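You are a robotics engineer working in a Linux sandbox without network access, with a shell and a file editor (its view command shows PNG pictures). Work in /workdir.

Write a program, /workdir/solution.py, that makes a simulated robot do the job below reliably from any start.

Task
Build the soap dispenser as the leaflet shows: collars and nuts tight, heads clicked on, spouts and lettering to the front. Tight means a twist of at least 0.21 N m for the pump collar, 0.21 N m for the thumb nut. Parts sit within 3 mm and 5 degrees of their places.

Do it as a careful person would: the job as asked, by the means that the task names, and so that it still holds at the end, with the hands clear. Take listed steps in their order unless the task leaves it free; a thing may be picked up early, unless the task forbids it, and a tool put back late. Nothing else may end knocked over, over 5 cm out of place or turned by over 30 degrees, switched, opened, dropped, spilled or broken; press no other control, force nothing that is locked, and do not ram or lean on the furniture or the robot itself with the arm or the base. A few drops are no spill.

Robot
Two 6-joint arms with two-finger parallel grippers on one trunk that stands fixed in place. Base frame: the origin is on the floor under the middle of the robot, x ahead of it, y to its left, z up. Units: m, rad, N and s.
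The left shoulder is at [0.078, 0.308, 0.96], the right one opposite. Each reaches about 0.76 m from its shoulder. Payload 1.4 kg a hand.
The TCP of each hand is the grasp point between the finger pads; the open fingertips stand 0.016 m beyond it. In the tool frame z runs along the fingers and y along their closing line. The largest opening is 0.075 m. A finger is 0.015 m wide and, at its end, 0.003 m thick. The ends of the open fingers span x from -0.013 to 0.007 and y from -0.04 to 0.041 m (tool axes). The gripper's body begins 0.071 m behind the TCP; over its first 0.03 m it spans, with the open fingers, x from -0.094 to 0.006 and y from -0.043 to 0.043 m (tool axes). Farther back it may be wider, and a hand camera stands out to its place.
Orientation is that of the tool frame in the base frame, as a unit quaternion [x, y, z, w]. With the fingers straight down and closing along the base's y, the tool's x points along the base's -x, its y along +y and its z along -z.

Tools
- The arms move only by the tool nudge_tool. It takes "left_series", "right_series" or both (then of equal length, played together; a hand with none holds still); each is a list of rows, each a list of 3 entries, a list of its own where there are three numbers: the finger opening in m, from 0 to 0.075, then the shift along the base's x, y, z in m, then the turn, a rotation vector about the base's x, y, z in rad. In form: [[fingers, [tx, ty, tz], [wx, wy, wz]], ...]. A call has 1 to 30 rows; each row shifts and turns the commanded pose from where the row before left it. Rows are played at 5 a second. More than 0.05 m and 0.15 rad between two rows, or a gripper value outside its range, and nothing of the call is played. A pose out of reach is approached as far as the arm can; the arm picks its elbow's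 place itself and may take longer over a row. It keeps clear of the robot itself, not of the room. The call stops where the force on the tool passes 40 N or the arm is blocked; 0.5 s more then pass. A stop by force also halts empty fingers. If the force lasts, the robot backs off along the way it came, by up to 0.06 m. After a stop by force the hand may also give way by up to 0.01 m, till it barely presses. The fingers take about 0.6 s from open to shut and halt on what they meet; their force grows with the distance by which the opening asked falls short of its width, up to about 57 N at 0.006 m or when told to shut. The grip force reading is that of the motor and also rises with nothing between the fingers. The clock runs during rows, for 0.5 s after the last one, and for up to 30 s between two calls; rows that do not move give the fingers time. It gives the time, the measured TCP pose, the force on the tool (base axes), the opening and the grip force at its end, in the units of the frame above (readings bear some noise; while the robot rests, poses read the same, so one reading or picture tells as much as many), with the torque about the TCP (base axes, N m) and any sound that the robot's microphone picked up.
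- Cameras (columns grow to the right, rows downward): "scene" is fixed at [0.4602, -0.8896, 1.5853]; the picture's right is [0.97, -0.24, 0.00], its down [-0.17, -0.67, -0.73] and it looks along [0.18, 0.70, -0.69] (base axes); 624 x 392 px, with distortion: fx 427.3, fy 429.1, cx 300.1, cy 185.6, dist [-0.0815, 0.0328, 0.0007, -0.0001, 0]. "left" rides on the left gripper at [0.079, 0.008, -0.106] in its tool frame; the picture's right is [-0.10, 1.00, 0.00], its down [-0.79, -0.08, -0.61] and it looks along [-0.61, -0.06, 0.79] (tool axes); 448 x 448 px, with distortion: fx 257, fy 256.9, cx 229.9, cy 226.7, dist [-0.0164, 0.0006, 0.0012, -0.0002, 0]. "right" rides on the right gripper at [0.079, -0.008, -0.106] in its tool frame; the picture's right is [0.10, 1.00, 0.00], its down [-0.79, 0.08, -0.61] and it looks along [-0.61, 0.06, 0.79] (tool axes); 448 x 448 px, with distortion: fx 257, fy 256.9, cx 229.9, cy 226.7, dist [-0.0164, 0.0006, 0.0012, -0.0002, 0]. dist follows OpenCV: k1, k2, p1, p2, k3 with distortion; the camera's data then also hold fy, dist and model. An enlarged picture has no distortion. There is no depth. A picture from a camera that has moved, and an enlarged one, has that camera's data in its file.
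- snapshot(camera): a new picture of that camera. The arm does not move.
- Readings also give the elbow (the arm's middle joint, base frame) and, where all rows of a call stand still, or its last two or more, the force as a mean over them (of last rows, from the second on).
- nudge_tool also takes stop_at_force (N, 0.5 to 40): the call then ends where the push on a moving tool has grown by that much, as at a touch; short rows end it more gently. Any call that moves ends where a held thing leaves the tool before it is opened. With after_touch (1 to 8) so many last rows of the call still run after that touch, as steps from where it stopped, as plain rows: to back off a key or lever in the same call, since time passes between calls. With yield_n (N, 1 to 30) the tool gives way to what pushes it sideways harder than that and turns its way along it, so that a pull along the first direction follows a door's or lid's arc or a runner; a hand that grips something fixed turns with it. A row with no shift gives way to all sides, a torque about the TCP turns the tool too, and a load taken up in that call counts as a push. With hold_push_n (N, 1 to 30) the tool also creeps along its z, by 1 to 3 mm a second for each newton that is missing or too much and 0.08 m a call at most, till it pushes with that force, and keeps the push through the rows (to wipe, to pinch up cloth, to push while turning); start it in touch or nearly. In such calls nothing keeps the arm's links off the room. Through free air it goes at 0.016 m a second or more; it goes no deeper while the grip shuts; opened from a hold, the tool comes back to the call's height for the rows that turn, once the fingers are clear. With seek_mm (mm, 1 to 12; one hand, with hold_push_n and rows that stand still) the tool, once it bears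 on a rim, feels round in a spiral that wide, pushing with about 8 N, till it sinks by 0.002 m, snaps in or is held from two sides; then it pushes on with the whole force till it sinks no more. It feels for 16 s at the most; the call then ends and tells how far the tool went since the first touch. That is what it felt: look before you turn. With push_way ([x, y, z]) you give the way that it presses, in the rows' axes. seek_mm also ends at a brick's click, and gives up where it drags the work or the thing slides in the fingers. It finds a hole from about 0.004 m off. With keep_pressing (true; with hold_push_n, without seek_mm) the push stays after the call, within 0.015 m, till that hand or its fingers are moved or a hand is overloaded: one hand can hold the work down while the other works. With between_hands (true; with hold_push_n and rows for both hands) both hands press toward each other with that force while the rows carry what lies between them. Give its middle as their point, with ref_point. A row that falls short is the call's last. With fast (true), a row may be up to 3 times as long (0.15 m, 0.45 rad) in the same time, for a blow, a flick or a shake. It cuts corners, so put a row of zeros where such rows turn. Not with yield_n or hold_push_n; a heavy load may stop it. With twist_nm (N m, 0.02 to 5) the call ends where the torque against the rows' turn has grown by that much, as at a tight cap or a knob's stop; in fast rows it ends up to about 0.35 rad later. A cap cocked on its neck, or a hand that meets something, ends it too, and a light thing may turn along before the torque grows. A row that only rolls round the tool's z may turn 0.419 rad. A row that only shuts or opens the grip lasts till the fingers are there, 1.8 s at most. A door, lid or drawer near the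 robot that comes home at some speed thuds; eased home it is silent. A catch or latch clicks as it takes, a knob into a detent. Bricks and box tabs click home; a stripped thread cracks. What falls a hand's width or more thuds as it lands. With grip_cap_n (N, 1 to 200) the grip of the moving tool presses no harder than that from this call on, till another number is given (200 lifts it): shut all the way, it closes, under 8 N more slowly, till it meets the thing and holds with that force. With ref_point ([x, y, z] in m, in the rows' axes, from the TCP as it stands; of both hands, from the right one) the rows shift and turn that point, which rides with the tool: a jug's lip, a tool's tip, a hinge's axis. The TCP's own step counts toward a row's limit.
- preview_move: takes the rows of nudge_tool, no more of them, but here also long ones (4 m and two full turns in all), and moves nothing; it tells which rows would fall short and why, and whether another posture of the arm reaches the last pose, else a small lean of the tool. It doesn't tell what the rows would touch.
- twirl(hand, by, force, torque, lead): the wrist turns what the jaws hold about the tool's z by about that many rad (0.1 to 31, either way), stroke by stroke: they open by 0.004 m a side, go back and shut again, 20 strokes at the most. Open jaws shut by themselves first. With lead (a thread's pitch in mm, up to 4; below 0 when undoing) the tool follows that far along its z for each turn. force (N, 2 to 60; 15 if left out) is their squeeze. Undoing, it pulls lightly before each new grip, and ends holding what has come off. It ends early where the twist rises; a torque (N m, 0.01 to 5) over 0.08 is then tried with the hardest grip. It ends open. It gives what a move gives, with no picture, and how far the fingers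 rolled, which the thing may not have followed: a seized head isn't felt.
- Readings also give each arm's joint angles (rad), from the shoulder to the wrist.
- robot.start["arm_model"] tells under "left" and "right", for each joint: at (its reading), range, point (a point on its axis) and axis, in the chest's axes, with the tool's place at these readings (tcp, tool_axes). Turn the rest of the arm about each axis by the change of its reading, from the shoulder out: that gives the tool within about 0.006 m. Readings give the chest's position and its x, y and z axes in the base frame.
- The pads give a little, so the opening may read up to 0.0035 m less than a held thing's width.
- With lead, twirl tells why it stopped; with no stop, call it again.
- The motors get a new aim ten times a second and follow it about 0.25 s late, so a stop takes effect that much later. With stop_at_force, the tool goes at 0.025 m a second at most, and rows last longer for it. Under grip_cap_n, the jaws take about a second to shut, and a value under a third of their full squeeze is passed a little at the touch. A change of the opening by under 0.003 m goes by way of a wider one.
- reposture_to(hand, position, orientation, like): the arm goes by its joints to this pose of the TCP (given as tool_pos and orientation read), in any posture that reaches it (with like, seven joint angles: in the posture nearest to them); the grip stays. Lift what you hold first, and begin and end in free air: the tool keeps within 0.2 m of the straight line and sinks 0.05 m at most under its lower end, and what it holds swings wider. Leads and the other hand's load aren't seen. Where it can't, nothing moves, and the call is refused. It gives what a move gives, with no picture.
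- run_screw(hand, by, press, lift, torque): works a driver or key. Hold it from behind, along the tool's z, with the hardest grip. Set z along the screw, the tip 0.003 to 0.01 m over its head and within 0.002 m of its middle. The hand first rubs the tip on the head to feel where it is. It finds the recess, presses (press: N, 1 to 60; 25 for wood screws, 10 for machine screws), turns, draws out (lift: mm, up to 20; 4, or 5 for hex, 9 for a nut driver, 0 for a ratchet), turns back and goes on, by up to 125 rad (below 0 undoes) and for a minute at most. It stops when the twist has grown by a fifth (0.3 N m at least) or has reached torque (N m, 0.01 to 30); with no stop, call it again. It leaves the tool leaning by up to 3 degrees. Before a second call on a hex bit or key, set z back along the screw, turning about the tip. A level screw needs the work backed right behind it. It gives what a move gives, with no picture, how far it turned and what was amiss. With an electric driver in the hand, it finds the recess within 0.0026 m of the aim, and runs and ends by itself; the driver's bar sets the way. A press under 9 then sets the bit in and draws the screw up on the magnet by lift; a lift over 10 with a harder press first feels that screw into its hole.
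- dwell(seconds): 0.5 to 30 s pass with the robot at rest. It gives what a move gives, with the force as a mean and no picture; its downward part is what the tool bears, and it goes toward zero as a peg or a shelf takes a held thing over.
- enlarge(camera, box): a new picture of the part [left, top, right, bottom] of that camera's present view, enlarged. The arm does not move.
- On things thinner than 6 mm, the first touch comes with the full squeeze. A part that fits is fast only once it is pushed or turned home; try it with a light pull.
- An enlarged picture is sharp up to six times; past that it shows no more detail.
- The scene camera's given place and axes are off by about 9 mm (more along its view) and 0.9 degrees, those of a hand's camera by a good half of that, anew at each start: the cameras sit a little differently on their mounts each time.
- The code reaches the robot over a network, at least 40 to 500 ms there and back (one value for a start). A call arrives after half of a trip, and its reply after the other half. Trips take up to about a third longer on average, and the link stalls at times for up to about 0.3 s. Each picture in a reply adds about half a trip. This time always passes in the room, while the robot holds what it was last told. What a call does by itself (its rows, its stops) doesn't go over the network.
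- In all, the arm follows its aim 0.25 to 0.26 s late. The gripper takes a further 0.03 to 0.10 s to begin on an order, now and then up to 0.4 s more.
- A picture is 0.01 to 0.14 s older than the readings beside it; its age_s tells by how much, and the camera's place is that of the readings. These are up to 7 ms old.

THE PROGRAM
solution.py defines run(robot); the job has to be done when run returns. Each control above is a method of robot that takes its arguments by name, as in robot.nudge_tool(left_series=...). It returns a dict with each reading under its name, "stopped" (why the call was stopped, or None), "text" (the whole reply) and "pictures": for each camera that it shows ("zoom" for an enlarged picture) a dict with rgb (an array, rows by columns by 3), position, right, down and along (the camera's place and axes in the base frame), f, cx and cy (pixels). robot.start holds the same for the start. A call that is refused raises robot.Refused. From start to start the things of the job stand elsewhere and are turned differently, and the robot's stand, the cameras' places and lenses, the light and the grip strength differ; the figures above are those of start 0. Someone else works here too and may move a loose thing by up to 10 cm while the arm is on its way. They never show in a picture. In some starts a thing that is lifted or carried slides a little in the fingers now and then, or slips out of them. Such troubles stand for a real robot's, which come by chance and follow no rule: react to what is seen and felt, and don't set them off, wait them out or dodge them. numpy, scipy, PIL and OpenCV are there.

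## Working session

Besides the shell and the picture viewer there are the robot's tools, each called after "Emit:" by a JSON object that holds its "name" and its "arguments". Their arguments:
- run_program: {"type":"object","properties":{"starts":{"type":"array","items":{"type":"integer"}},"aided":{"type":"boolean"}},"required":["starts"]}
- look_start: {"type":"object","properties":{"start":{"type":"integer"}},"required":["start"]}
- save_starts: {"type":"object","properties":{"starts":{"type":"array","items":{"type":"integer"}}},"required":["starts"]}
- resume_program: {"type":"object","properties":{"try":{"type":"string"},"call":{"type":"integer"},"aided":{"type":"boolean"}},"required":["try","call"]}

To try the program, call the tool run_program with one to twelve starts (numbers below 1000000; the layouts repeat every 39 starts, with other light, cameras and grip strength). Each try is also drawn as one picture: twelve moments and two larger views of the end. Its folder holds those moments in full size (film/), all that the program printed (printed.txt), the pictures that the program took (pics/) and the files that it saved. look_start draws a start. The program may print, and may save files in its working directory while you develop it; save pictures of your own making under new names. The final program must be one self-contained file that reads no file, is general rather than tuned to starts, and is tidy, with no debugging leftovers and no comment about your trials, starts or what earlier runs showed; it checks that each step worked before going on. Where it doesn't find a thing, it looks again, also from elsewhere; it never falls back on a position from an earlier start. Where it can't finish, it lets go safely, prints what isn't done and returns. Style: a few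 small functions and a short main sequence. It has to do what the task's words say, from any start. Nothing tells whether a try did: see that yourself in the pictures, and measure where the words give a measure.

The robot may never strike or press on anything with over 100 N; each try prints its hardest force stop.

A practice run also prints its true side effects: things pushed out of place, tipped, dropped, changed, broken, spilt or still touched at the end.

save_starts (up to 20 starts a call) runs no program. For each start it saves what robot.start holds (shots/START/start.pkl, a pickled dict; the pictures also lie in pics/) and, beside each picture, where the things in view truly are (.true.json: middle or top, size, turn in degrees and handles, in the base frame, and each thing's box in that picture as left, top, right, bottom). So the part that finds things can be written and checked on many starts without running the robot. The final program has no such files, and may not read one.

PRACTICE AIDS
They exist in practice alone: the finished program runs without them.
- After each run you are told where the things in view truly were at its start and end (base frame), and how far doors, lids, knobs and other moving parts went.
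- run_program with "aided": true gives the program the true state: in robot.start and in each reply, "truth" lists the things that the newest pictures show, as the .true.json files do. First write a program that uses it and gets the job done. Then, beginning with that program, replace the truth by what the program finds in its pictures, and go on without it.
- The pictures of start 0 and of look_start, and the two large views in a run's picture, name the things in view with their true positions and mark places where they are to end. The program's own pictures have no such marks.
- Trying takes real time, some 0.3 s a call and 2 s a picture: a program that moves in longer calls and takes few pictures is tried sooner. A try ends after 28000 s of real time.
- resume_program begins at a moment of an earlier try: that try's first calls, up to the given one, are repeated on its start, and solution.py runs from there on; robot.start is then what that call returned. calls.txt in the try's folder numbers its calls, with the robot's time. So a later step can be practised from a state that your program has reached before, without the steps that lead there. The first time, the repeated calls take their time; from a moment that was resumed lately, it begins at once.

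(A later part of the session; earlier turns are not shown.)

```bash
cd /workdir; ls runs | tail -22; ls dev/mock2; grep -n -B12 -A1 "FAILED" dev/mock2/log*.txt | head -60 | cut -c1-190
```

```text
025_start58
026_start44
027_start44
028_start39
028_start40
028_start41
028_start44
028_start45
028_start48
028_start50
028_start52
028_start53
028_start56
028_start57
028_start58
029_start40
029_start57
030_start40
031_start40
032_start40
033_start40
034_start40
cp_0073.pkl
cp_0090.pkl
cp_0182.pkl
cp_0218.pkl
cp_0280.pkl
cp_0316.pkl
cp_0352.pkl
cp_0401.pkl
cp_0436.pkl
cp_0483.pkl
cp_0538.pkl
cp_0737.pkl
fits.pkl
log.txt
moves.pkl
v0008.jpg
v0010.jpg
v0012.jpg
v0014.jpg
v0016.jpg
v0018.jpg
v0020.jpg
v0027.jpg
v0029.jpg
v0031.jpg
v0033.jpg
v0035.jpg
v0037.jpg
v0039.jpg
v0042.jpg
v0044.jpg
v0046.jpg
v0048.jpg
v0050.jpg
v0052.jpg
v0054.jpg
v0057.jpg
v0059.jpg
v0061.jpg
v0063.jpg
v0065.jpg
v0067.jpg
v0069.jpg
v0071.jpg
v0073.jpg
v0075.jpg
v0077.jpg
v0080.jpg
v0082.jpg
v0090.jpg
v0092.jpg
v0094.jpg
v0099.jpg
v0101.jpg
v0103.jpg
v0104.jpg
v0106.jpg
v0107.jpg
v0111.jpg
v0115.jpg
v0116.jpg
v0125.jpg
v0128.jpg
v0130.jpg
v0131.jpg
v0133.jpg
v0134.jpg
v0139.jpg
v0142.jpg
v0146.jpg
v0147.jpg
v0156.jpg
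v0159.jpg
v0161.jpg
v0162.jpg
v0164.jpg
v0165.jpg
v0170.jpg
v0174.jpg
v0175.jpg
v0180.jpg
v0181.jpg
v0182.jpg
v0184.jpg
v0186.jpg
v0190.jpg
v0192.jpg
v0194.jpg
v0195.jpg
v0197.jpg
v0198.jpg
v0200.jpg
v0204.jpg
v0206.jpg
v0207.jpg
v0211.jpg
v0212.jpg
v0217.jpg
v0218.jpg
v0220.jpg
v0222.jpg
v0228.jpg
v0230.jpg
v0232.jpg
v0233.jpg
v0235.jpg
v0236.jpg
v0238.jpg
v0245.jpg
v0246.jpg
v0255.jpg
v0258.jpg
v0260.jpg
v0261.jpg
v0263.jpg
v0264.jpg
v0266.jpg
v0273.jpg
v0274.jpg
v0279.jpg
v0280.jpg
v0282.jpg
v0284.jpg
v0287.jpg
v0289.jpg
v0291.jpg
v0292.jpg
v0294.jpg
v0295.jpg
v0301.jpg
v0303.jpg
v0310.jpg
v0311.jpg
v0316.jpg
v0318.jpg
v0320.jpg
v0323.jpg
v0326.jpg
v0328.jpg
v0329.jpg
v0331.jpg
v0332.jpg
v0336.jpg
v0338.jpg
v0346.jpg
v0347.jpg
v0352.jpg
v0355.jpg
v0357.jpg
v0360.jpg
v0363.jpg
v0372.jpg
v0375.jpg
v0377.jpg
v0380.jpg
v0382.jpg
v0384.jpg
v0385.jpg
v0387.jpg
v0388.jpg
v0390.jpg
v0395.jpg
v0396.jpg
v0401.jpg
v0403.jpg
v0405.jpg
v0409.jpg
v0411.jpg
v0413.jpg
v0414.jpg
v0418.jpg
v0419.jpg
v0422.jpg
v0425.jpg
v0430.jpg
v0431.jpg
v0436.jpg
v0438.jpg
v0440.jpg
v0445.jpg
v0447.jpg
v0449.jpg
v0450.jpg
v0454.jpg
v0455.jpg
v0457.jpg
v0458.jpg
v0461.jpg
v0462.jpg
v0464.jpg
v0465.jpg
v0467.jpg
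v0468.jpg
v0470.jpg
v0476.jpg
v0477.jpg
v0482.jpg
v0483.jpg
v0485.jpg
v0487.jpg
v0492.jpg
v0494.jpg
v0496.jpg
v0497.jpg
v0501.jpg
v0502.jpg
v0509.jpg
v0516.jpg
v0523.jpg
v0524.jpg
v0526.jpg
v0532.jpg
v0533.jpg
v0538.jpg
v0540.jpg
v0542.jpg
v0545.jpg
v0547.jpg
v0549.jpg
v0550.jpg
v0554.jpg
v0555.jpg
v0556.jpg
v0560.jpg
v0561.jpg
v0568.jpg
v0569.jpg
v0571.jpg
v0572.jpg
v0576.jpg
v0578.jpg
v0582.jpg
v0583.jpg
v0588.jpg
v0590.jpg
v0592.jpg
v0599.jpg
v0600.jpg
v0612.jpg
v0615.jpg
v0616.jpg
v0618.jpg
v0636.jpg
v0639.jpg
v0641.jpg
v0653.jpg
v0656.jpg
v0658.jpg
v0670.jpg
v0673.jpg
v0675.jpg
v0687.jpg
v0690.jpg
v0692.jpg
v0704.jpg
v0707.jpg
v0709.jpg
v0721.jpg
v0724.jpg
v0726.jpg
121- 177.8 c111  fit l orange plate OK sc 0.68 tint 1.00 n 300 sur 0.1 moved (0.00 0.00 -0.01 | 0.01 0.01 0.01) truth [-0.8  0.4 -0.2] tilt 0 0.3s
122- 177.8 c111   SEAT orange plate True (1.3 -1.4 16.0 | -0.3 -0.3 0.1) sd [0.5 0.2 0.2] true [ 383.2 -146.6  796.1] yaw 0 tilt 0
123- 177.8 c111   trim 0 (-0.32 -0.01 -1.00 | -0.11 -0.03 -0.13) 
124- 180.2 c113   sink 10.0 4 True 2 moved (-2.74 4.85 -18.28 | 1.72 0.97 -0.00) F [-2.8  5.8  1.7] T [-1.3 -0.6 -0.5]
125- 180.2 c113 push_home 
126- 181.4 c114   sink 2.7 2 True 1 moved (-1.58 2.79 -9.59 | 0.91 0.51 -0.00) F [-2.6  5.6  1.8] T [-1.2 -0.6 -0.5]
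127- 181.9 c115  fit r bracket OK sc 0.25 tint 0.97 n 456 sur 0.2 moved (0.01 0.02 -0.04 | -0.01 0.03 0.01) truth [-0.7  0.5 -0. ] tilt 0 0.7s
128- 181.9 c115  fit r orange plate BAD none moved (0.00 0.00 0.00 | 0.00 0.00 0.00) truth [-0.8  0.4 -0. ] tilt 0 0.1s
129- 182.4 c116  fit l bracket OK sc 0.39 tint 1.00 n 609 sur 0.3 moved (0.02 -0.15 -0.12 | -0.00 0.02 0.01) truth [-0.7  0.3 -0. ] tilt 0 0.5s
130- 182.4 c116  fit l orange plate OK sc 0.67 tint 1.00 n 142 sur 7.4 moved (-0.70 0.00 0.67 | -0.00 2.33 -0.02) truth [-0.8  0.4  0.7] tilt 0 0.3s
131- 182.4 c116   SEAT orange plate True (-5.2 7.1 -11.1 | 2.1 3.7 0.1) sd [1.  0.3 0.3] true [ 378.6 -138.5  768.1] yaw 0 tilt 0
132- 182.4 c116 TROUBLE in push_home the orange plate has come down beside its seat
133: 182.4 c116 FAILED orange plate : the orange plate has come down beside its seat
134- 182.4 c116 recover 
--
164- 220.0 c142  fit l orange plate OK sc 0.67 tint 1.00 n 298 sur 3.3 moved (-0.05 -0.00 0.02 | 0.01 0.09 0.06) truth [ 1.   1.3 -0.7] tilt 0 0.2s
165- 220.0 c142   SEAT orange plate True (1.7 -1.7 17.3 | -0.0 -0.4 0.3) sd [0.5 0.2 0.2] true [ 381.5 -146.4  797.9] yaw 0 tilt 0
166- 220.0 c142   trim 0 (-0.52 -0.05 -2.35 | -0.54 0.11 -0.29) 
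167- 222.4 c144   sink 11.3 4 True 2 moved (-2.22 4.26 -15.87 | 1.53 0.80 0.00) F [-2.4  5.6  1.9] T [-1.1 -0.5 -0.6]
168- 222.4 c144 push_home 
169- 223.6 c145   sink 6.4 2 True 1 moved (-1.26 2.43 -8.34 | 0.81 0.42 0.00) F [-2.4  5.6  2. ] T [-1.2 -0.5 -0.6]
170- 224.1 c146  fit r bracket OK sc 0.25 tint 1.00 n 499 sur 0.6 moved (0.05 -0.46 0.07 | -0.00 0.05 0.12) truth [-0.8  1.5 -0.1] tilt 0 0.6s
171- 224.1 c146  fit r orange plate BAD none moved (0.00 0.00 0.00 | 0.00 0.00 0.00) truth [1.2 1.  0.2] tilt 0 0.1s
172- 224.6 c147  fit l bracket OK sc 0.45 tint 1.00 n 444 sur 4.2 moved (0.55 -0.21 0.01 | -0.06 0.03 0.03) truth [-0.5  1.2 -0.1] tilt 0 0.5s
173- 224.6 c147  fit l orange plate OK sc 0.69 tint 1.00 n 143 sur 0.4 moved (0.18 -0.00 0.15 | -0.01 -0.45 0.00) truth [1.  1.  0.2] tilt 0 0.4s
174- 224.6 c147   SEAT orange plate True (-3.5 6.2 -6.9 | 2.2 0.5 0.1) sd [1.  0.3 0.3] true [ 377.7 -139.2  772.8] yaw 0 tilt 0
175- 224.6 c147 TROUBLE in push_home the orange plate has come down beside its seat
176: 224.6 c147 FAILED orange plate : the orange plate has come down beside its seat
177- 224.6 c147 recover 
--
319- 353.1 c238   trim 0 (-0.33 0.24 0.30 | -0.31 -0.30 -0.14) 
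320- 356.7 c241   sink 8.7 4 True 3 moved (-2.56 2.97 -10.91 | 1.09 0.93 -0.00) F [-2.9  3.8  2.5] T [-0.8 -0.5 -0.3]
321- 356.7 c241 push_home 
322- 360.3 c244   sink 8.8 2 True 3 moved (-2.82 3.28 -11.14 | 1.12 0.96 -0.00) F [-2.9  3.9  2.6] T [-0.8 -0.5 -0.3]
323- 360.8 c245  fit r bracket OK sc 0.31 tint 1.00 n 317 sur 1.2 moved (0.04 0.15 -0.10 | 0.00 -0.05 0.02) truth [-0.9  0.2 -0.1] tilt 0 0.5s
324- 360.8 c245  fit r purple plate OK sc 0.41 tint 1.00 n 139 sur 0.7 moved (-0.01 -0.07 0.03 | 0.03 -0.20 0.03) truth [ 0.2 -0.4  1.9] tilt 0 0.2s
325- 360.8 c245  fit r green plate BAD none moved (0.00 0.00 0.00 | 0.00 0.00 0.00) truth [-0.6  0.2 -0. ] tilt 0 0.1s
326- 361.3 c246  fit l bracket OK sc 0.40 tint 1.00 n 555 sur 0.3 moved (0.06 -0.01 -0.02 | -0.02 0.01 0.05) truth [-1.   0.1 -0.1] tilt 0 0.5s
327- 361.3 c246  fit l purple plate OK sc 0.33 tint 1.00 n 62 sur 1.6 moved (0.02 0.10 -0.15 | -0.06 -0.06 -0.02) truth [ 0.3 -0.4  1.8] tilt 0 0.2s
328- 361.3 c246  fit l green plate OK sc 0.57 tint 1.00 n 143 sur 11.5 moved (-0.96 0.00 0.66 | -0.00 3.07 -0.05) truth [-0.7  0.2  0.7] tilt 0 0.4s
329- 361.3 c246   SEAT green plate True (-6.3 5.2 -6.6 | 2.0 5.2 0.2) sd [1.  0.3 0.3] true [389.6  -4.6 772.7] yaw 0 tilt 0
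330- 361.3 c246 TROUBLE in push_home the green plate has come down beside its seat
331: 361.3 c246 FAILED green plate : the green plate has come down beside its seat
332- 361.3 c246 recover 
--
862- 866.3 c597   grip 45.0 -> 45.0 0N
863- 868.8 c599  fit r green refill OK sc 0.37 tint 1.00 n 81 sur 2.8 moved (2.57 -1.15 -0.06 | -0.05 -0.06 -0.32) truth [-3.4 -6.2  6.3] tilt 0 0.2s
864- 868.8 c599  fit r insert 1 OK sc 0.31 tint 1.00 n 67 sur 7.1 moved (0.03 0.52 -0.70 | 0.02 0.07 -0.15) truth [-2.4 -5.1  6.2] tilt 0 0.3s
865- 868.8 c599  fit r collar 1 BAD sc 0.21 tint 1.00 n 194 sur 37.7 moved (0.00 0.00 0.00 | 0.00 0.00 0.00) truth [ 3.   2.  -3.5] tilt 0 0.3s
866- 868.8 c599   SEAT collar 1 False (0.0 0.0 0.0 | 0.0 0.0 0.0) sd [0.2 0.2 0.7] true [420.5 -22.8 878.8] yaw 0 tilt 0
867- 869.3 c600  fit r green refill OK sc 0.54 tint 1.00 n 75 sur 14.8 moved (-0.40 3.34 -1.32 | -0.21 0.17 -2.65) truth [-2.7 -2.4  5.7] tilt 0 0.3s
868- 869.3 c600  fit r insert 1 OK sc 0.49 tint 1.00 n 65 sur 22.5 moved (0.06 0.84 -2.21 | 0.18 0.71 1.62) truth [-0.4 -1.6  4.8] tilt 0 0.3s
869- 869.3 c600  fit r collar 1 OK sc 0.22 tint 1.00 n 233 sur 10.4 moved (-0.96 -0.10 0.95 | 9.91 -2.44 -0.01) truth [ 3.3  3.7 -3.6] tilt 0 0.4s
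870- 869.3 c600   SEAT collar 1 True (-0.8 0.1 0.7 | 9.8 -2.4 0.0) sd [0.3 0.4 0.7] true [420.5 -22.8 878.8] yaw 0 tilt 0
871- 870.7 c601   trim 1 (2.51 1.16 -10.26 | -0.39 0.75 -0.06) -> (1.73 1.11 1.02 | 0.15 0.28 0.02)
872- 871.7 c602   grip 0.0 -> 35.0 57N
873- 871.7 c602 TROUBLE in screw_down the fingers have missed the collar 1
874: 871.7 c602 FAILED collar 1 : the fingers have missed the collar 1
875- 871.7 c602 recover 
--
```

Emit:
{"name": "run_program", "arguments": {"starts": [40,41,44,52,53,56,57,58,81,82,86,90], "aided": true}}

```text
start 40: the program ran to its end; ended at 2654 s after 1550 calls; force stops 0; side effects: none; picture: runs/035_start40/film.png
truly, at the start (base frame, m): dispenser bracket middle [0.375, -0.098, 0.818], turned 75.0 degrees; shampoo plate middle [0.428, 0.225, 0.773], turned -90.0 degrees; shampoo refill middle [0.649, 0.242, 0.812], turned 115.0 degrees; pump insert middle [0.545, -0.323, 0.831], turned -90.0 degrees; conditioner plate middle [0.428, 0.135, 0.773], turned -90.0 degrees; conditioner refill middle [0.614, 0.143, 0.812], turned 11.0 degrees; pump insert middle [0.545, -0.385, 0.831], turned -90.0 degrees; body wash plate middle [0.428, 0.315, 0.773], turned -90.0 degrees; body wash refill middle [0.487, 0.007, 0.771], turned -38.0 degrees; pump insert middle [0.545, -0.447, 0.831], turned -90.0 degrees; lock bar middle [0.353, 0.225, 0.77], turned -90.0 degrees; pump collar middle [0.478, -0.315, 0.766], turned -90.0 degrees; pump head middle [0.407, -0.315, 0.768], turned -90.0 degrees; pump collar middle [0.478, -0.385, 0.766], turned -90.0 degrees; pump head middle [0.407, -0.385, 0.768], turned -90.0 degrees; pump collar middle [0.478, -0.455, 0.766], turned -90.0 degrees
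truly, at the end (base frame, m): dispenser bracket middle [0.348, -0.099, 0.818], turned -79.0 degrees; shampoo plate middle [0.308, -0.039, 0.78], turned -79.0 degrees; shampoo refill middle [0.341, -0.031, 0.817], turned 100.0 degrees; pump insert middle [0.341, -0.031, 0.836], turned -50.0 degrees; conditioner plate middle [0.32, -0.105, 0.78], turned -79.0 degrees; conditioner refill middle [0.354, -0.098, 0.817], turned -80.0 degrees; pump insert middle [0.354, -0.098, 0.836], turned -34.0 degrees; body wash plate middle [0.333, -0.172, 0.78], turned -79.0 degrees; body wash refill middle [0.367, -0.165, 0.817], turned 101.0 degrees; pump insert middle [0.367, -0.165, 0.836], turned -50.0 degrees; lock bar middle [0.354, -0.098, 0.868], turned -79.0 degrees; pump collar middle [0.367, -0.165, 0.875], turned -75.0 degrees; pump head middle [0.341, -0.1, 0.907], turned -80.0 degrees; pump collar middle [0.354, -0.098, 0.875], turned -75.0 degrees; pump head middle [0.328, -0.033, 0.907], turned -79.0 degrees; pump collar middle [0.341, -0.031, 0.875], turned -66.0 degrees
c482 green refill: the green refill cannot be lined up with its seat
c803 collar 2: the collar 2 is not where it should be
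t 2654 calls 1550 real 3990

start 41: the program ran to its end; ended at 2545 s after 1470 calls; force stops 0; side effects: none; picture: runs/035_start41/film.png
truly, at the start (base frame, m): dispenser bracket middle [0.416, -0.08, 0.818], turned -95.0 degrees; shampoo plate middle [0.378, 0.225, 0.773], turned -90.0 degrees; shampoo refill middle [0.568, 0.161, 0.771], turned -42.0 degrees; pump insert middle [0.495, -0.323, 0.831], turned -90.0 degrees; conditioner plate middle [0.378, 0.135, 0.773], turned -90.0 degrees; conditioner refill middle [0.495, 0.424, 0.812], turned -135.0 degrees; pump insert middle [0.495, -0.385, 0.831], turned -90.0 degrees; body wash plate middle [0.378, 0.315, 0.773], turned -90.0 degrees; body wash refill middle [0.326, 0.03, 0.812], turned 98.0 degrees; pump insert middle [0.495, -0.447, 0.831], turned -90.0 degrees; lock bar middle [0.303, 0.225, 0.77], turned -90.0 degrees; pump collar middle [0.428, -0.315, 0.766], turned -90.0 degrees; pump head middle [0.357, -0.315, 0.768], turned -90.0 degrees; pump collar middle [0.428, -0.385, 0.766], turned -90.0 degrees; pump head middle [0.357, -0.385, 0.768], turned -90.0 degrees; pump collar middle [0.428, -0.455, 0.766], turned -90.0 degrees
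truly, at the end (base frame, m): dispenser bracket middle [0.416, -0.08, 0.818], turned -95.0 degrees; shampoo plate middle [0.393, -0.011, 0.78], turned -95.0 degrees; shampoo refill middle [0.428, -0.012, 0.817], turned -95.0 degrees; pump insert middle [0.428, -0.013, 0.836], turned -51.0 degrees; conditioner plate middle [0.388, -0.078, 0.78], turned -94.0 degrees; conditioner refill middle [0.422, -0.08, 0.817], turned 85.0 degrees; pump insert middle [0.423, -0.08, 0.836], turned -50.0 degrees; body wash plate middle [0.383, -0.146, 0.78], turned -94.0 degrees; body wash refill middle [0.417, -0.148, 0.817], turned 85.0 degrees; pump insert middle [0.417, -0.148, 0.836], turned -51.0 degrees; lock bar middle [0.422, -0.081, 0.868], turned -94.0 degrees; pump collar middle [0.417, -0.148, 0.875], turned -79.0 degrees; pump head middle [0.404, -0.146, 0.907], turned -94.0 degrees; pump collar middle [0.422, -0.08, 0.875], turned -73.0 degrees; pump head middle [0.414, -0.011, 0.907], turned -95.0 degrees; pump collar middle [0.428, -0.012, 0.875], turned -63.0 degrees
t 2545 calls 1470 real 3937

start 44: the program ran to its end; ended at 2566 s after 1494 calls; force stops 0; side effects: none; picture: runs/035_start44/film.png
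truly, at the start (base frame, m): dispenser bracket middle [0.421, -0.101, 0.818], turned -163.0 degrees; shampoo plate middle [0.418, 0.308, 0.773], turned -90.0 degrees; shampoo refill middle [0.651, 0.15, 0.812], turned -28.0 degrees; pump insert middle [0.545, -0.273, 0.831], turned -90.0 degrees; conditioner plate middle [0.418, 0.218, 0.773], turned -90.0 degrees; conditioner refill middle [0.601, 0.246, 0.812], turned -35.0 degrees; pump insert middle [0.545, -0.335, 0.831], turned -90.0 degrees; body wash plate middle [0.418, 0.398, 0.773], turned -90.0 degrees; body wash refill middle [0.332, 0.065, 0.812], turned -120.0 degrees; pump insert middle [0.545, -0.397, 0.831], turned -90.0 degrees; lock bar middle [0.343, 0.308, 0.77], turned -90.0 degrees; pump collar middle [0.478, -0.265, 0.766], turned -90.0 degrees; pump head middle [0.407, -0.265, 0.768], turned -90.0 degrees; pump collar middle [0.478, -0.335, 0.766], turned -90.0 degrees; pump head middle [0.407, -0.335, 0.768], turned -90.0 degrees; pump collar middle [0.478, -0.405, 0.766], turned -90.0 degrees
truly, at the end (base frame, m): dispenser bracket middle [0.4, -0.017, 0.818], turned -91.0 degrees; shampoo plate middle [0.374, 0.052, 0.78], turned -91.0 degrees; shampoo refill middle [0.408, 0.051, 0.817], turned -92.0 degrees; pump insert middle [0.407, -0.017, 0.836], turned -45.0 degrees; conditioner plate middle [0.372, -0.016, 0.78], turned -91.0 degrees; conditioner refill middle [0.407, -0.016, 0.817], turned -92.0 degrees; pump insert middle [0.408, 0.052, 0.836], turned -49.0 degrees; body wash plate middle [0.371, -0.084, 0.78], turned -92.0 degrees; body wash refill middle [0.405, -0.085, 0.817], turned -92.0 degrees; pump insert middle [0.404, -0.085, 0.836], turned -46.0 degrees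; lock bar middle [0.406, -0.016, 0.868], turned 89.0 degrees; pump collar middle [0.407, -0.016, 0.875], turned -74.0 degrees; pump head middle [0.391, -0.084, 0.907], turned -91.0 degrees; pump collar middle [0.405, -0.085, 0.875], turned -74.0 degrees; pump head middle [0.394, -0.016, 0.907], turned -92.0 degrees; pump collar middle [0.408, 0.051, 0.875], turned -55.0 degrees
c692 collar 2: the collar 2 is not where it should be
t 2566 calls 1494 real 3911

start 52: the program ran to its end; ended at 2670 s after 1671 calls; force stops 0; side effects: none; picture: runs/035_start52/film.png
truly, at the start (base frame, m): dispenser bracket middle [0.531, -0.07, 0.818], turned -30.0 degrees; shampoo plate middle [0.522, 0.299, 0.773], turned -91.0 degrees; shampoo refill middle [0.454, 0.091, 0.812], turned -28.0 degrees; pump insert middle [0.645, -0.273, 0.831], turned -90.0 degrees; conditioner plate middle [0.521, 0.209, 0.773], turned -91.0 degrees; conditioner refill middle [0.743, 0.203, 0.812], turned -4.0 degrees; pump insert middle [0.645, -0.335, 0.831], turned -90.0 degrees; body wash plate middle [0.524, 0.389, 0.773], turned -91.0 degrees; body wash refill middle [0.575, 0.353, 0.82], turned -81.0 degrees; pump insert middle [0.645, -0.397, 0.831], turned -90.0 degrees; lock bar middle [0.447, 0.3, 0.77], turned -91.0 degrees; pump collar middle [0.578, -0.265, 0.766], turned -90.0 degrees; pump head middle [0.507, -0.265, 0.768], turned -90.0 degrees; pump collar middle [0.578, -0.335, 0.766], turned -90.0 degrees; pump head middle [0.507, -0.335, 0.768], turned -90.0 degrees; pump collar middle [0.578, -0.405, 0.766], turned -90.0 degrees
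truly, at the end (base frame, m): dispenser bracket middle [0.453, -0.027, 0.818], turned -83.0 degrees; shampoo plate middle [0.417, 0.036, 0.78], turned -83.0 degrees; shampoo refill middle [0.451, 0.041, 0.817], turned -83.0 degrees; conditioner plate middle [0.425, -0.031, 0.78], turned -82.0 degrees; conditioner refill middle [0.459, -0.026, 0.817], turned -83.0 degrees; pump insert middle [0.46, -0.026, 0.836], turned -54.0 degrees; body wash plate middle [0.433, -0.098, 0.78], turned -83.0 degrees; body wash refill middle [0.467, -0.094, 0.817], turned -83.0 degrees; pump insert middle [0.467, -0.093, 0.836], turned -52.0 degrees; lock bar middle [0.458, -0.027, 0.868], turned 97.0 degrees; pump collar middle [0.451, 0.041, 0.875], turned -64.0 degrees; pump head middle [0.454, -0.095, 0.907], turned -82.0 degrees; pump collar middle [0.459, -0.026, 0.875], turned -59.0 degrees; pump head middle [0.447, -0.028, 0.907], turned -83.0 degrees; pump collar middle [0.467, -0.094, 0.875], turned -81.0 degrees; pump head middle [0.438, 0.04, 0.907], turned -83.0 degrees
c989 lock bar: the lock bar cannot be lined up with its seat
c1043 lock bar: the lock bar cannot be lined up with its seat
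c1052 recover: there is no room to put the lock bar aside
t 2670 calls 1671 real 4150

start 53: the program ran to its end; ended at 2532 s after 1509 calls; force stops 0; side effects: none; picture: runs/035_start53/film.png
truly, at the start (base frame, m): dispenser bracket middle [0.431, -0.037, 0.818], turned 32.0 degrees; shampoo plate middle [0.428, 0.268, 0.773], turned -91.0 degrees; shampoo refill middle [0.626, 0.358, 0.812], turned -13.0 degrees; pump insert middle [0.545, -0.273, 0.831], turned -90.0 degrees; conditioner plate middle [0.426, 0.178, 0.773], turned -91.0 degrees; conditioner refill middle [0.627, 0.196, 0.812], turned -40.0 degrees; pump insert middle [0.545, -0.335, 0.831], turned -90.0 degrees; body wash plate middle [0.429, 0.358, 0.773], turned -91.0 degrees; body wash refill middle [0.639, 0.468, 0.812], turned -162.0 degrees; pump insert middle [0.545, -0.397, 0.831], turned -90.0 degrees; lock bar middle [0.353, 0.269, 0.77], turned -91.0 degrees; pump collar middle [0.478, -0.265, 0.766], turned -90.0 degrees; pump head middle [0.407, -0.265, 0.768], turned -90.0 degrees; pump collar middle [0.478, -0.335, 0.766], turned -90.0 degrees; pump head middle [0.407, -0.335, 0.768], turned -90.0 degrees; pump collar middle [0.478, -0.405, 0.766], turned -90.0 degrees
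truly, at the end (base frame, m): dispenser bracket middle [0.397, -0.05, 0.818], turned -92.0 degrees; shampoo plate middle [0.372, 0.019, 0.78], turned -92.0 degrees; shampoo refill middle [0.406, 0.018, 0.817], turned -93.0 degrees; pump insert middle [0.403, -0.049, 0.836], turned -63.0 degrees; conditioner plate middle [0.369, -0.049, 0.78], turned -92.0 degrees; conditioner refill middle [0.403, -0.049, 0.817], turned -93.0 degrees; pump insert middle [0.406, 0.018, 0.836], turned -48.0 degrees; body wash plate middle [0.367, -0.116, 0.78], turned -92.0 degrees; body wash refill middle [0.4, -0.117, 0.817], turned 87.0 degrees; pump insert middle [0.401, -0.118, 0.836], turned -48.0 degrees; lock bar middle [0.402, -0.049, 0.868], turned -92.0 degrees; pump collar middle [0.4, -0.117, 0.875], turned -77.0 degrees; pump head middle [0.388, -0.117, 0.907], turned -92.0 degrees; pump collar middle [0.403, -0.049, 0.875], turned -69.0 degrees; pump head middle [0.39, -0.049, 0.907], turned -92.0 degrees; pump collar middle [0.406, 0.018, 0.875], turned -65.0 degrees
c936 lock bar: the lock bar cannot be lined up with its seat
t 2532 calls 1509 real 3930

start 56: the program ran to its end; ended at 1290 s after 775 calls; force stops 0; side effects: none; picture: runs/035_start56/film.png
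truly, at the start (base frame, m): dispenser bracket middle [0.372, -0.148, 0.818], turned -171.0 degrees; shampoo plate middle [0.378, 0.175, 0.773], turned -90.0 degrees; shampoo refill middle [0.516, 0.412, 0.771], turned -6.0 degrees; pump insert middle [0.495, -0.373, 0.831], turned -90.0 degrees; conditioner plate middle [0.378, 0.085, 0.773], turned -90.0 degrees; conditioner refill middle [0.435, -0.019, 0.812], turned -19.0 degrees; pump insert middle [0.495, -0.435, 0.831], turned -90.0 degrees; body wash plate middle [0.378, 0.265, 0.773], turned -90.0 degrees; body wash refill middle [0.302, -0.031, 0.812], turned 72.0 degrees; pump insert middle [0.495, -0.497, 0.831], turned -90.0 degrees; lock bar middle [0.303, 0.175, 0.77], turned -90.0 degrees; pump collar middle [0.428, -0.365, 0.766], turned -90.0 degrees; pump head middle [0.357, -0.365, 0.768], turned -90.0 degrees; pump collar middle [0.428, -0.435, 0.766], turned -90.0 degrees; pump head middle [0.357, -0.435, 0.768], turned -90.0 degrees; pump collar middle [0.428, -0.505, 0.766], turned -90.0 degrees
truly, at the end (base frame, m): dispenser bracket middle [0.387, -0.148, 0.818], turned -88.0 degrees; shampoo plate middle [0.378, 0.175, 0.773], turned -90.0 degrees; shampoo refill middle [0.516, 0.412, 0.771], turned -6.0 degrees; pump insert middle [0.495, -0.373, 0.831], turned -90.0 degrees; conditioner plate middle [0.378, 0.085, 0.773], turned -90.0 degrees; conditioner refill middle [0.57, 0.211, 0.812], turned -10.0 degrees; pump insert middle [0.495, -0.435, 0.831], turned -90.0 degrees; body wash plate middle [0.378, 0.265, 0.773], turned -90.0 degrees; body wash refill middle [0.384, 0.448, 0.812], turned 131.0 degrees; pump insert middle [0.495, -0.497, 0.831], turned -90.0 degrees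; lock bar middle [0.303, 0.175, 0.77], turned -90.0 degrees; pump collar middle [0.428, -0.365, 0.766], turned -90.0 degrees; pump head middle [0.357, -0.365, 0.768], turned -90.0 degrees; pump collar middle [0.428, -0.435, 0.766], turned -90.0 degrees; pump head middle [0.357, -0.435, 0.768], turned -90.0 degrees; pump collar middle [0.428, -0.505, 0.766], turned -90.0 degrees
c236 orange plate: no grip brings the orange plate to its place
c313 orange plate: no grip brings the orange plate to its place
c393 orange plate: no grip brings the orange plate to its place
c468 orange plate: no grip brings the orange plate to its place
c540 orange plate: no grip brings the orange plate to its place
c613 orange plate: no grip brings the orange plate to its place
c691 orange plate: no grip brings the orange plate to its place
c767 orange plate: no grip brings the orange plate to its place
Stopped, as no grip brings the orange plate to its place. Not done: orange plate, purple plate, green plate, orange refill, purple refill, green refill, insert 1, insert 2, insert 3, collar 1, collar 2, collar 3, lock bar, nut 1, nut 2, head 1, head 2, head 3
t 1290 calls 775 real 2027

start 57: the program ran to its end; ended at 2990 s after 1781 calls; force stops 0; side effects: none; picture: runs/035_start57/film.png
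truly, at the start (base frame, m): dispenser bracket middle [0.414, -0.134, 0.818], turned -92.0 degrees; shampoo plate middle [0.378, 0.175, 0.773], turned -90.0 degrees; shampoo refill middle [0.501, 0.404, 0.812], turned -124.0 degrees; pump insert middle [0.495, -0.373, 0.831], turned -90.0 degrees; conditioner plate middle [0.378, 0.085, 0.773], turned -90.0 degrees; conditioner refill middle [0.583, 0.133, 0.812], turned -157.0 degrees; pump insert middle [0.495, -0.435, 0.831], turned -90.0 degrees; body wash plate middle [0.378, 0.265, 0.773], turned -90.0 degrees; body wash refill middle [0.278, -0.014, 0.812], turned 169.0 degrees; pump insert middle [0.495, -0.497, 0.831], turned -90.0 degrees; lock bar middle [0.303, 0.175, 0.77], turned -90.0 degrees; pump collar middle [0.428, -0.365, 0.766], turned -90.0 degrees; pump head middle [0.357, -0.365, 0.768], turned -90.0 degrees; pump collar middle [0.428, -0.435, 0.766], turned -90.0 degrees; pump head middle [0.357, -0.435, 0.768], turned -90.0 degrees; pump collar middle [0.428, -0.505, 0.766], turned -90.0 degrees
truly, at the end (base frame, m): dispenser bracket middle [0.414, -0.134, 0.818], turned -92.0 degrees; shampoo plate middle [0.388, -0.066, 0.78], turned -92.0 degrees; shampoo refill middle [0.423, -0.066, 0.817], turned 88.0 degrees; pump insert middle [0.418, -0.202, 0.836], turned -63.0 degrees; conditioner plate middle [0.386, -0.134, 0.78], turned -92.0 degrees; conditioner refill middle [0.421, -0.134, 0.817], turned -92.0 degrees; pump insert middle [0.423, -0.065, 0.836], turned -47.0 degrees; body wash plate middle [0.384, -0.201, 0.78], turned -92.0 degrees; body wash refill middle [0.418, -0.202, 0.817], turned -92.0 degrees; pump insert middle [0.42, -0.134, 0.836], turned -48.0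 degrees; lock bar middle [0.42, -0.134, 0.868], turned -92.0 degrees; pump collar middle [0.418, -0.202, 0.875], turned -94.0 degrees; pump head middle [0.41, -0.065, 0.907], turned -93.0 degrees; pump collar middle [0.421, -0.134, 0.875], turned -81.0 degrees; pump head middle [0.407, -0.133, 0.908], turned -93.0 degrees; pump collar middle [0.423, -0.066, 0.875], turned -76.0 degrees
t 2989 calls 1781 real 4534

start 58: the program ran to its end; ended at 2650 s after 1550 calls; force stops 0; side effects: none; picture: runs/035_start58/film.png
truly, at the start (base frame, m): dispenser bracket middle [0.478, -0.043, 0.818], turned 30.0 degrees; shampoo plate middle [0.509, 0.331, 0.773], turned -96.0 degrees; shampoo refill middle [0.557, 0.56, 0.771], turned -179.0 degrees; pump insert middle [0.595, -0.223, 0.831], turned -90.0 degrees; conditioner plate middle [0.499, 0.242, 0.773], turned -96.0 degrees; conditioner refill middle [0.685, 0.279, 0.812], turned 152.0 degrees; pump insert middle [0.595, -0.285, 0.831], turned -90.0 degrees; body wash plate middle [0.518, 0.421, 0.773], turned -96.0 degrees; body wash refill middle [0.715, 0.434, 0.774], turned -128.0 degrees; pump insert middle [0.595, -0.347, 0.831], turned -90.0 degrees; lock bar middle [0.434, 0.339, 0.77], turned -96.0 degrees; pump collar middle [0.528, -0.215, 0.766], turned -90.0 degrees; pump head middle [0.457, -0.215, 0.768], turned -90.0 degrees; pump collar middle [0.528, -0.285, 0.766], turned -90.0 degrees; pump head middle [0.457, -0.285, 0.768], turned -90.0 degrees; pump collar middle [0.528, -0.355, 0.766], turned -90.0 degrees
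truly, at the end (base frame, m): dispenser bracket middle [0.4, -0.021, 0.818], turned -85.0 degrees; shampoo plate middle [0.365, 0.045, 0.78], turned -84.0 degrees; shampoo refill middle [0.399, 0.048, 0.817], turned 95.0 degrees; pump insert middle [0.407, -0.019, 0.836], turned -67.0 degrees; conditioner plate middle [0.371, -0.023, 0.78], turned -85.0 degrees; conditioner refill middle [0.406, -0.019, 0.817], turned 95.0 degrees; body wash plate middle [0.378, -0.091, 0.78], turned -84.0 degrees; body wash refill middle [0.412, -0.087, 0.817], turned 95.0 degrees; pump insert middle [0.412, -0.087, 0.836], turned -58.0 degrees; lock bar middle [0.405, -0.02, 0.868], turned 95.0 degrees; pump collar middle [0.406, -0.019, 0.875], turned -68.0 degrees; pump head middle [0.399, -0.088, 0.907], turned -84.0 degrees; pump collar middle [0.412, -0.087, 0.875], turned -70.0 degrees; pump head middle [0.393, -0.02, 0.907], turned -85.0 degrees; pump collar middle [0.399, 0.048, 0.875], turned -57.0 degrees; pump head middle [0.386, 0.047, 0.907], turned -85.0 degrees
t 2650 calls 1550 real 4003

start 81: the program ran to its end; ended at 2679 s after 1748 calls; force stops 0; side effects: none; picture: runs/035_start81/film.png
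truly, at the start (base frame, m): dispenser bracket middle [0.511, -0.041, 0.818], turned -118.0 degrees; shampoo plate middle [0.484, 0.282, 0.773], turned -86.0 degrees; shampoo refill middle [0.599, 0.517, 0.771], turned 150.0 degrees; pump insert middle [0.595, -0.273, 0.831], turned -90.0 degrees; conditioner plate middle [0.49, 0.192, 0.773], turned -86.0 degrees; conditioner refill middle [0.68, 0.386, 0.774], turned -171.0 degrees; pump insert middle [0.595, -0.335, 0.831], turned -90.0 degrees; body wash plate middle [0.478, 0.372, 0.773], turned -86.0 degrees; body wash refill middle [0.536, 0.21, 0.82], turned 123.0 degrees; pump insert middle [0.595, -0.397, 0.831], turned -90.0 degrees; lock bar middle [0.41, 0.277, 0.77], turned -86.0 degrees; pump collar middle [0.528, -0.265, 0.766], turned -90.0 degrees; pump head middle [0.457, -0.265, 0.768], turned -90.0 degrees; pump collar middle [0.528, -0.335, 0.766], turned -90.0 degrees; pump head middle [0.457, -0.335, 0.768], turned -90.0 degrees; pump collar middle [0.528, -0.405, 0.766], turned -90.0 degrees
truly, at the end (base frame, m): dispenser bracket middle [0.402, -0.012, 0.818], turned -92.0 degrees; shampoo plate middle [0.377, 0.056, 0.78], turned -92.0 degrees; shampoo refill middle [0.411, 0.056, 0.817], turned 86.0 degrees; conditioner plate middle [0.374, -0.012, 0.78], turned -92.0 degrees; conditioner refill middle [0.408, -0.012, 0.817], turned 87.0 degrees; pump insert middle [0.408, -0.012, 0.836], turned -50.0 degrees; body wash plate middle [0.371, -0.078, 0.78], turned -92.0 degrees; body wash refill middle [0.405, -0.08, 0.817], turned 87.0 degrees; pump insert middle [0.405, -0.081, 0.836], turned -47.0 degrees; lock bar middle [0.407, -0.013, 0.868], turned -92.0 degrees; pump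 collar middle [0.405, -0.08, 0.875], turned -84.0 degrees; pump head middle [0.392, -0.08, 0.907], turned -92.0 degrees; pump collar middle [0.408, -0.012, 0.875], turned -67.0 degrees; pump head middle [0.395, -0.012, 0.907], turned -93.0 degrees; pump collar middle [0.411, 0.056, 0.875], turned -65.0 degrees; pump head middle [0.398, 0.057, 0.907], turned -94.0 degrees
c254 orange plate: the orange plate does not go into its seat
c439 orange plate: the orange plate does not go into its seat
t 2679 calls 1748 real 4043

start 82: the program ran to its end; ended at 2666 s after 1443 calls; force stops 0; side effects: none; picture: runs/035_start82/film.png
truly, at the start (base frame, m): dispenser bracket middle [0.413, 0.017, 0.818], turned 80.0 degrees; shampoo plate middle [0.378, 0.325, 0.773], turned -90.0 degrees; shampoo refill middle [0.294, 0.134, 0.812], turned 28.0 degrees; pump insert middle [0.495, -0.223, 0.831], turned -90.0 degrees; conditioner plate middle [0.378, 0.235, 0.773], turned -90.0 degrees; conditioner refill middle [0.564, 0.261, 0.812], turned 61.0 degrees; pump insert middle [0.495, -0.285, 0.831], turned -90.0 degrees; body wash refill middle [0.277, 0.527, 0.812], turned -97.0 degrees; pump insert middle [0.495, -0.347, 0.831], turned -90.0 degrees; lock bar middle [0.303, 0.325, 0.77], turned -90.0 degrees; pump collar middle [0.428, -0.215, 0.766], turned -90.0 degrees; pump head middle [0.357, -0.215, 0.768], turned -90.0 degrees; pump collar middle [0.428, -0.285, 0.766], turned -90.0 degrees; pump head middle [0.357, -0.285, 0.768], turned -90.0 degrees; pump collar middle [0.428, -0.355, 0.766], turned -90.0 degrees; pump head middle [0.357, -0.355, 0.768], turned -90.0 degrees
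truly, at the end (base frame, m): dispenser bracket middle [0.4, 0.023, 0.818], turned -76.0 degrees; shampoo plate middle [0.356, 0.081, 0.78], turned -75.0 degrees; shampoo refill middle [0.389, 0.09, 0.817], turned 104.0 degrees; pump insert middle [0.389, 0.09, 0.836], turned -55.0 degrees; conditioner plate middle [0.373, 0.015, 0.78], turned -76.0 degrees; conditioner refill middle [0.406, 0.024, 0.817], turned 104.0 degrees; pump insert middle [0.406, 0.025, 0.836], turned -49.0 degrees; body wash plate middle [0.389, -0.05, 0.78], turned -76.0 degrees; body wash refill middle [0.423, -0.041, 0.817], turned 104.0 degrees; pump insert middle [0.423, -0.041, 0.836], turned -59.0 degrees; lock bar middle [0.405, 0.024, 0.868], turned 104.0 degrees; pump collar middle [0.423, -0.041, 0.875], turned -71.0 degrees; pump head middle [0.41, -0.044, 0.907], turned -76.0 degrees; pump collar middle [0.406, 0.024, 0.875], turned -54.0 degrees; pump head middle [0.393, 0.022, 0.907], turned -75.0 degrees; pump collar middle [0.389, 0.09, 0.875], turned -65.0 degrees
c209 orange plate: the orange plate cannot be lined up with its seat
t 2666 calls 1443 real 3931

start 86: the program ran to its end; ended at 2099 s after 1057 calls; force stops 0; side effects: none; picture: runs/035_start86/film.png
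truly, at the start (base frame, m): dispenser bracket middle [0.424, 0.036, 0.818], turned 29.0 degrees; shampoo plate middle [0.426, 0.382, 0.773], turned -91.0 degrees; shampoo refill middle [0.465, 0.181, 0.812], turned 150.0 degrees; pump insert middle [0.545, -0.173, 0.831], turned -90.0 degrees; conditioner plate middle [0.424, 0.292, 0.773], turned -91.0 degrees; conditioner refill middle [0.618, 0.427, 0.812], turned -1.0 degrees; pump insert middle [0.545, -0.235, 0.831], turned -90.0 degrees; body wash plate middle [0.427, 0.472, 0.773], turned -91.0 degrees; body wash refill middle [0.505, 0.463, 0.82], turned 74.0 degrees; pump insert middle [0.545, -0.297, 0.831], turned -90.0 degrees; lock bar middle [0.351, 0.383, 0.77], turned -91.0 degrees; pump collar middle [0.478, -0.165, 0.766], turned -90.0 degrees; pump head middle [0.407, -0.165, 0.768], turned -90.0 degrees; pump collar middle [0.478, -0.235, 0.766], turned -90.0 degrees; pump head middle [0.407, -0.235, 0.768], turned -90.0 degrees; pump collar middle [0.478, -0.305, 0.766], turned -90.0 degrees
truly, at the end (base frame, m): dispenser bracket middle [0.398, 0.047, 0.818], turned -85.0 degrees; shampoo plate middle [0.364, 0.112, 0.78], turned -85.0 degrees; shampoo refill middle [0.398, 0.115, 0.817], turned 94.0 degrees; pump insert middle [0.404, 0.047, 0.836], turned -55.0 degrees; conditioner plate middle [0.37, 0.045, 0.78], turned -85.0 degrees; conditioner refill middle [0.405, 0.048, 0.817], turned -85.0 degrees; pump insert middle [0.398, 0.115, 0.836], turned -55.0 degrees; body wash plate middle [0.377, -0.023, 0.78], turned -84.0 degrees; body wash refill middle [0.411, -0.019, 0.817], turned 95.0 degrees; pump insert middle [0.411, -0.019, 0.836], turned -54.0 degrees; lock bar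 middle [0.351, 0.383, 0.77], turned -91.0 degrees; pump collar middle [0.478, -0.165, 0.766], turned -90.0 degrees; pump head middle [0.407, -0.165, 0.768], turned -90.0 degrees; pump collar middle [0.532, -0.224, 0.766], turned -37.0 degrees; pump head middle [0.405, -0.237, 0.767], turned -85.0 degrees; pump collar middle [0.398, 0.115, 0.875], turned -56.0 degrees
c708 collar 2: the collar 2 is not where it should be
c739 collar 2: the collar 2 is not where it should be
c832 recover: cannot find the collar 2
c928 recover: cannot find the collar 2
c955 collar 2: the collar 2 is not where it should be
c985 collar 2: the collar 2 is not where it should be
c1018 collar 2: the collar 2 is not where it should be
c1049 collar 2: the collar 2 is not where it should be
Stopped, as the collar 2 is not where it should be. Not done: collar 2, collar 3, lock bar, nut 1, nut 2, head 1, head 2, head 3
t 2099 calls 1057 real 2863

start 90: the program ran to its end; ended at 2928 s after 1563 calls; force stops 0; side effects: none; picture: runs/035_start90/film.png
truly, at the start (base frame, m): dispenser bracket middle [0.444, -0.091, 0.818], turned -94.0 degrees; shampoo plate middle [0.378, 0.225, 0.773], turned -90.0 degrees; shampoo refill middle [0.588, 0.215, 0.774], turned -10.0 degrees; pump insert middle [0.495, -0.323, 0.831], turned -90.0 degrees; conditioner plate middle [0.378, 0.135, 0.773], turned -90.0 degrees; conditioner refill middle [0.587, 0.281, 0.771], turned -122.0 degrees; pump insert middle [0.495, -0.385, 0.831], turned -90.0 degrees; body wash plate middle [0.378, 0.315, 0.773], turned -90.0 degrees; body wash refill middle [0.279, -0.031, 0.812], turned 15.0 degrees; pump insert middle [0.495, -0.447, 0.831], turned -90.0 degrees; lock bar middle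 [0.303, 0.225, 0.77], turned -90.0 degrees; pump collar middle [0.428, -0.315, 0.766], turned -90.0 degrees; pump head middle [0.357, -0.315, 0.768], turned -90.0 degrees; pump collar middle [0.428, -0.385, 0.766], turned -90.0 degrees; pump head middle [0.357, -0.385, 0.768], turned -90.0 degrees; pump collar middle [0.428, -0.455, 0.766], turned -90.0 degrees
truly, at the end (base frame, m): dispenser bracket middle [0.414, -0.093, 0.818], turned -106.0 degrees; shampoo plate middle [0.406, -0.021, 0.78], turned -106.0 degrees; shampoo refill middle [0.439, -0.029, 0.817], turned 74.0 degrees; conditioner plate middle [0.387, -0.085, 0.78], turned -106.0 degrees; conditioner refill middle [0.42, -0.094, 0.817], turned -106.0 degrees; pump insert middle [0.421, -0.094, 0.836], turned -45.0 degrees; body wash plate middle [0.369, -0.152, 0.78], turned -106.0 degrees; body wash refill middle [0.402, -0.16, 0.817], turned 74.0 degrees; pump insert middle [0.402, -0.159, 0.836], turned -57.0 degrees; lock bar middle [0.42, -0.094, 0.868], turned -105.0 degrees; pump collar middle [0.402, -0.16, 0.875], turned -79.0 degrees; pump head middle [0.39, -0.156, 0.908], turned -106.0 degrees; pump collar middle [0.439, -0.029, 0.875], turned -73.0 degrees; pump head middle [0.409, -0.091, 0.907], turned -106.0 degrees; pump collar middle [0.42, -0.094, 0.875], turned -73.0 degrees; pump head middle [0.426, -0.025, 0.907], turned -108.0 degrees
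t 2928 calls 1563 real 4275
```

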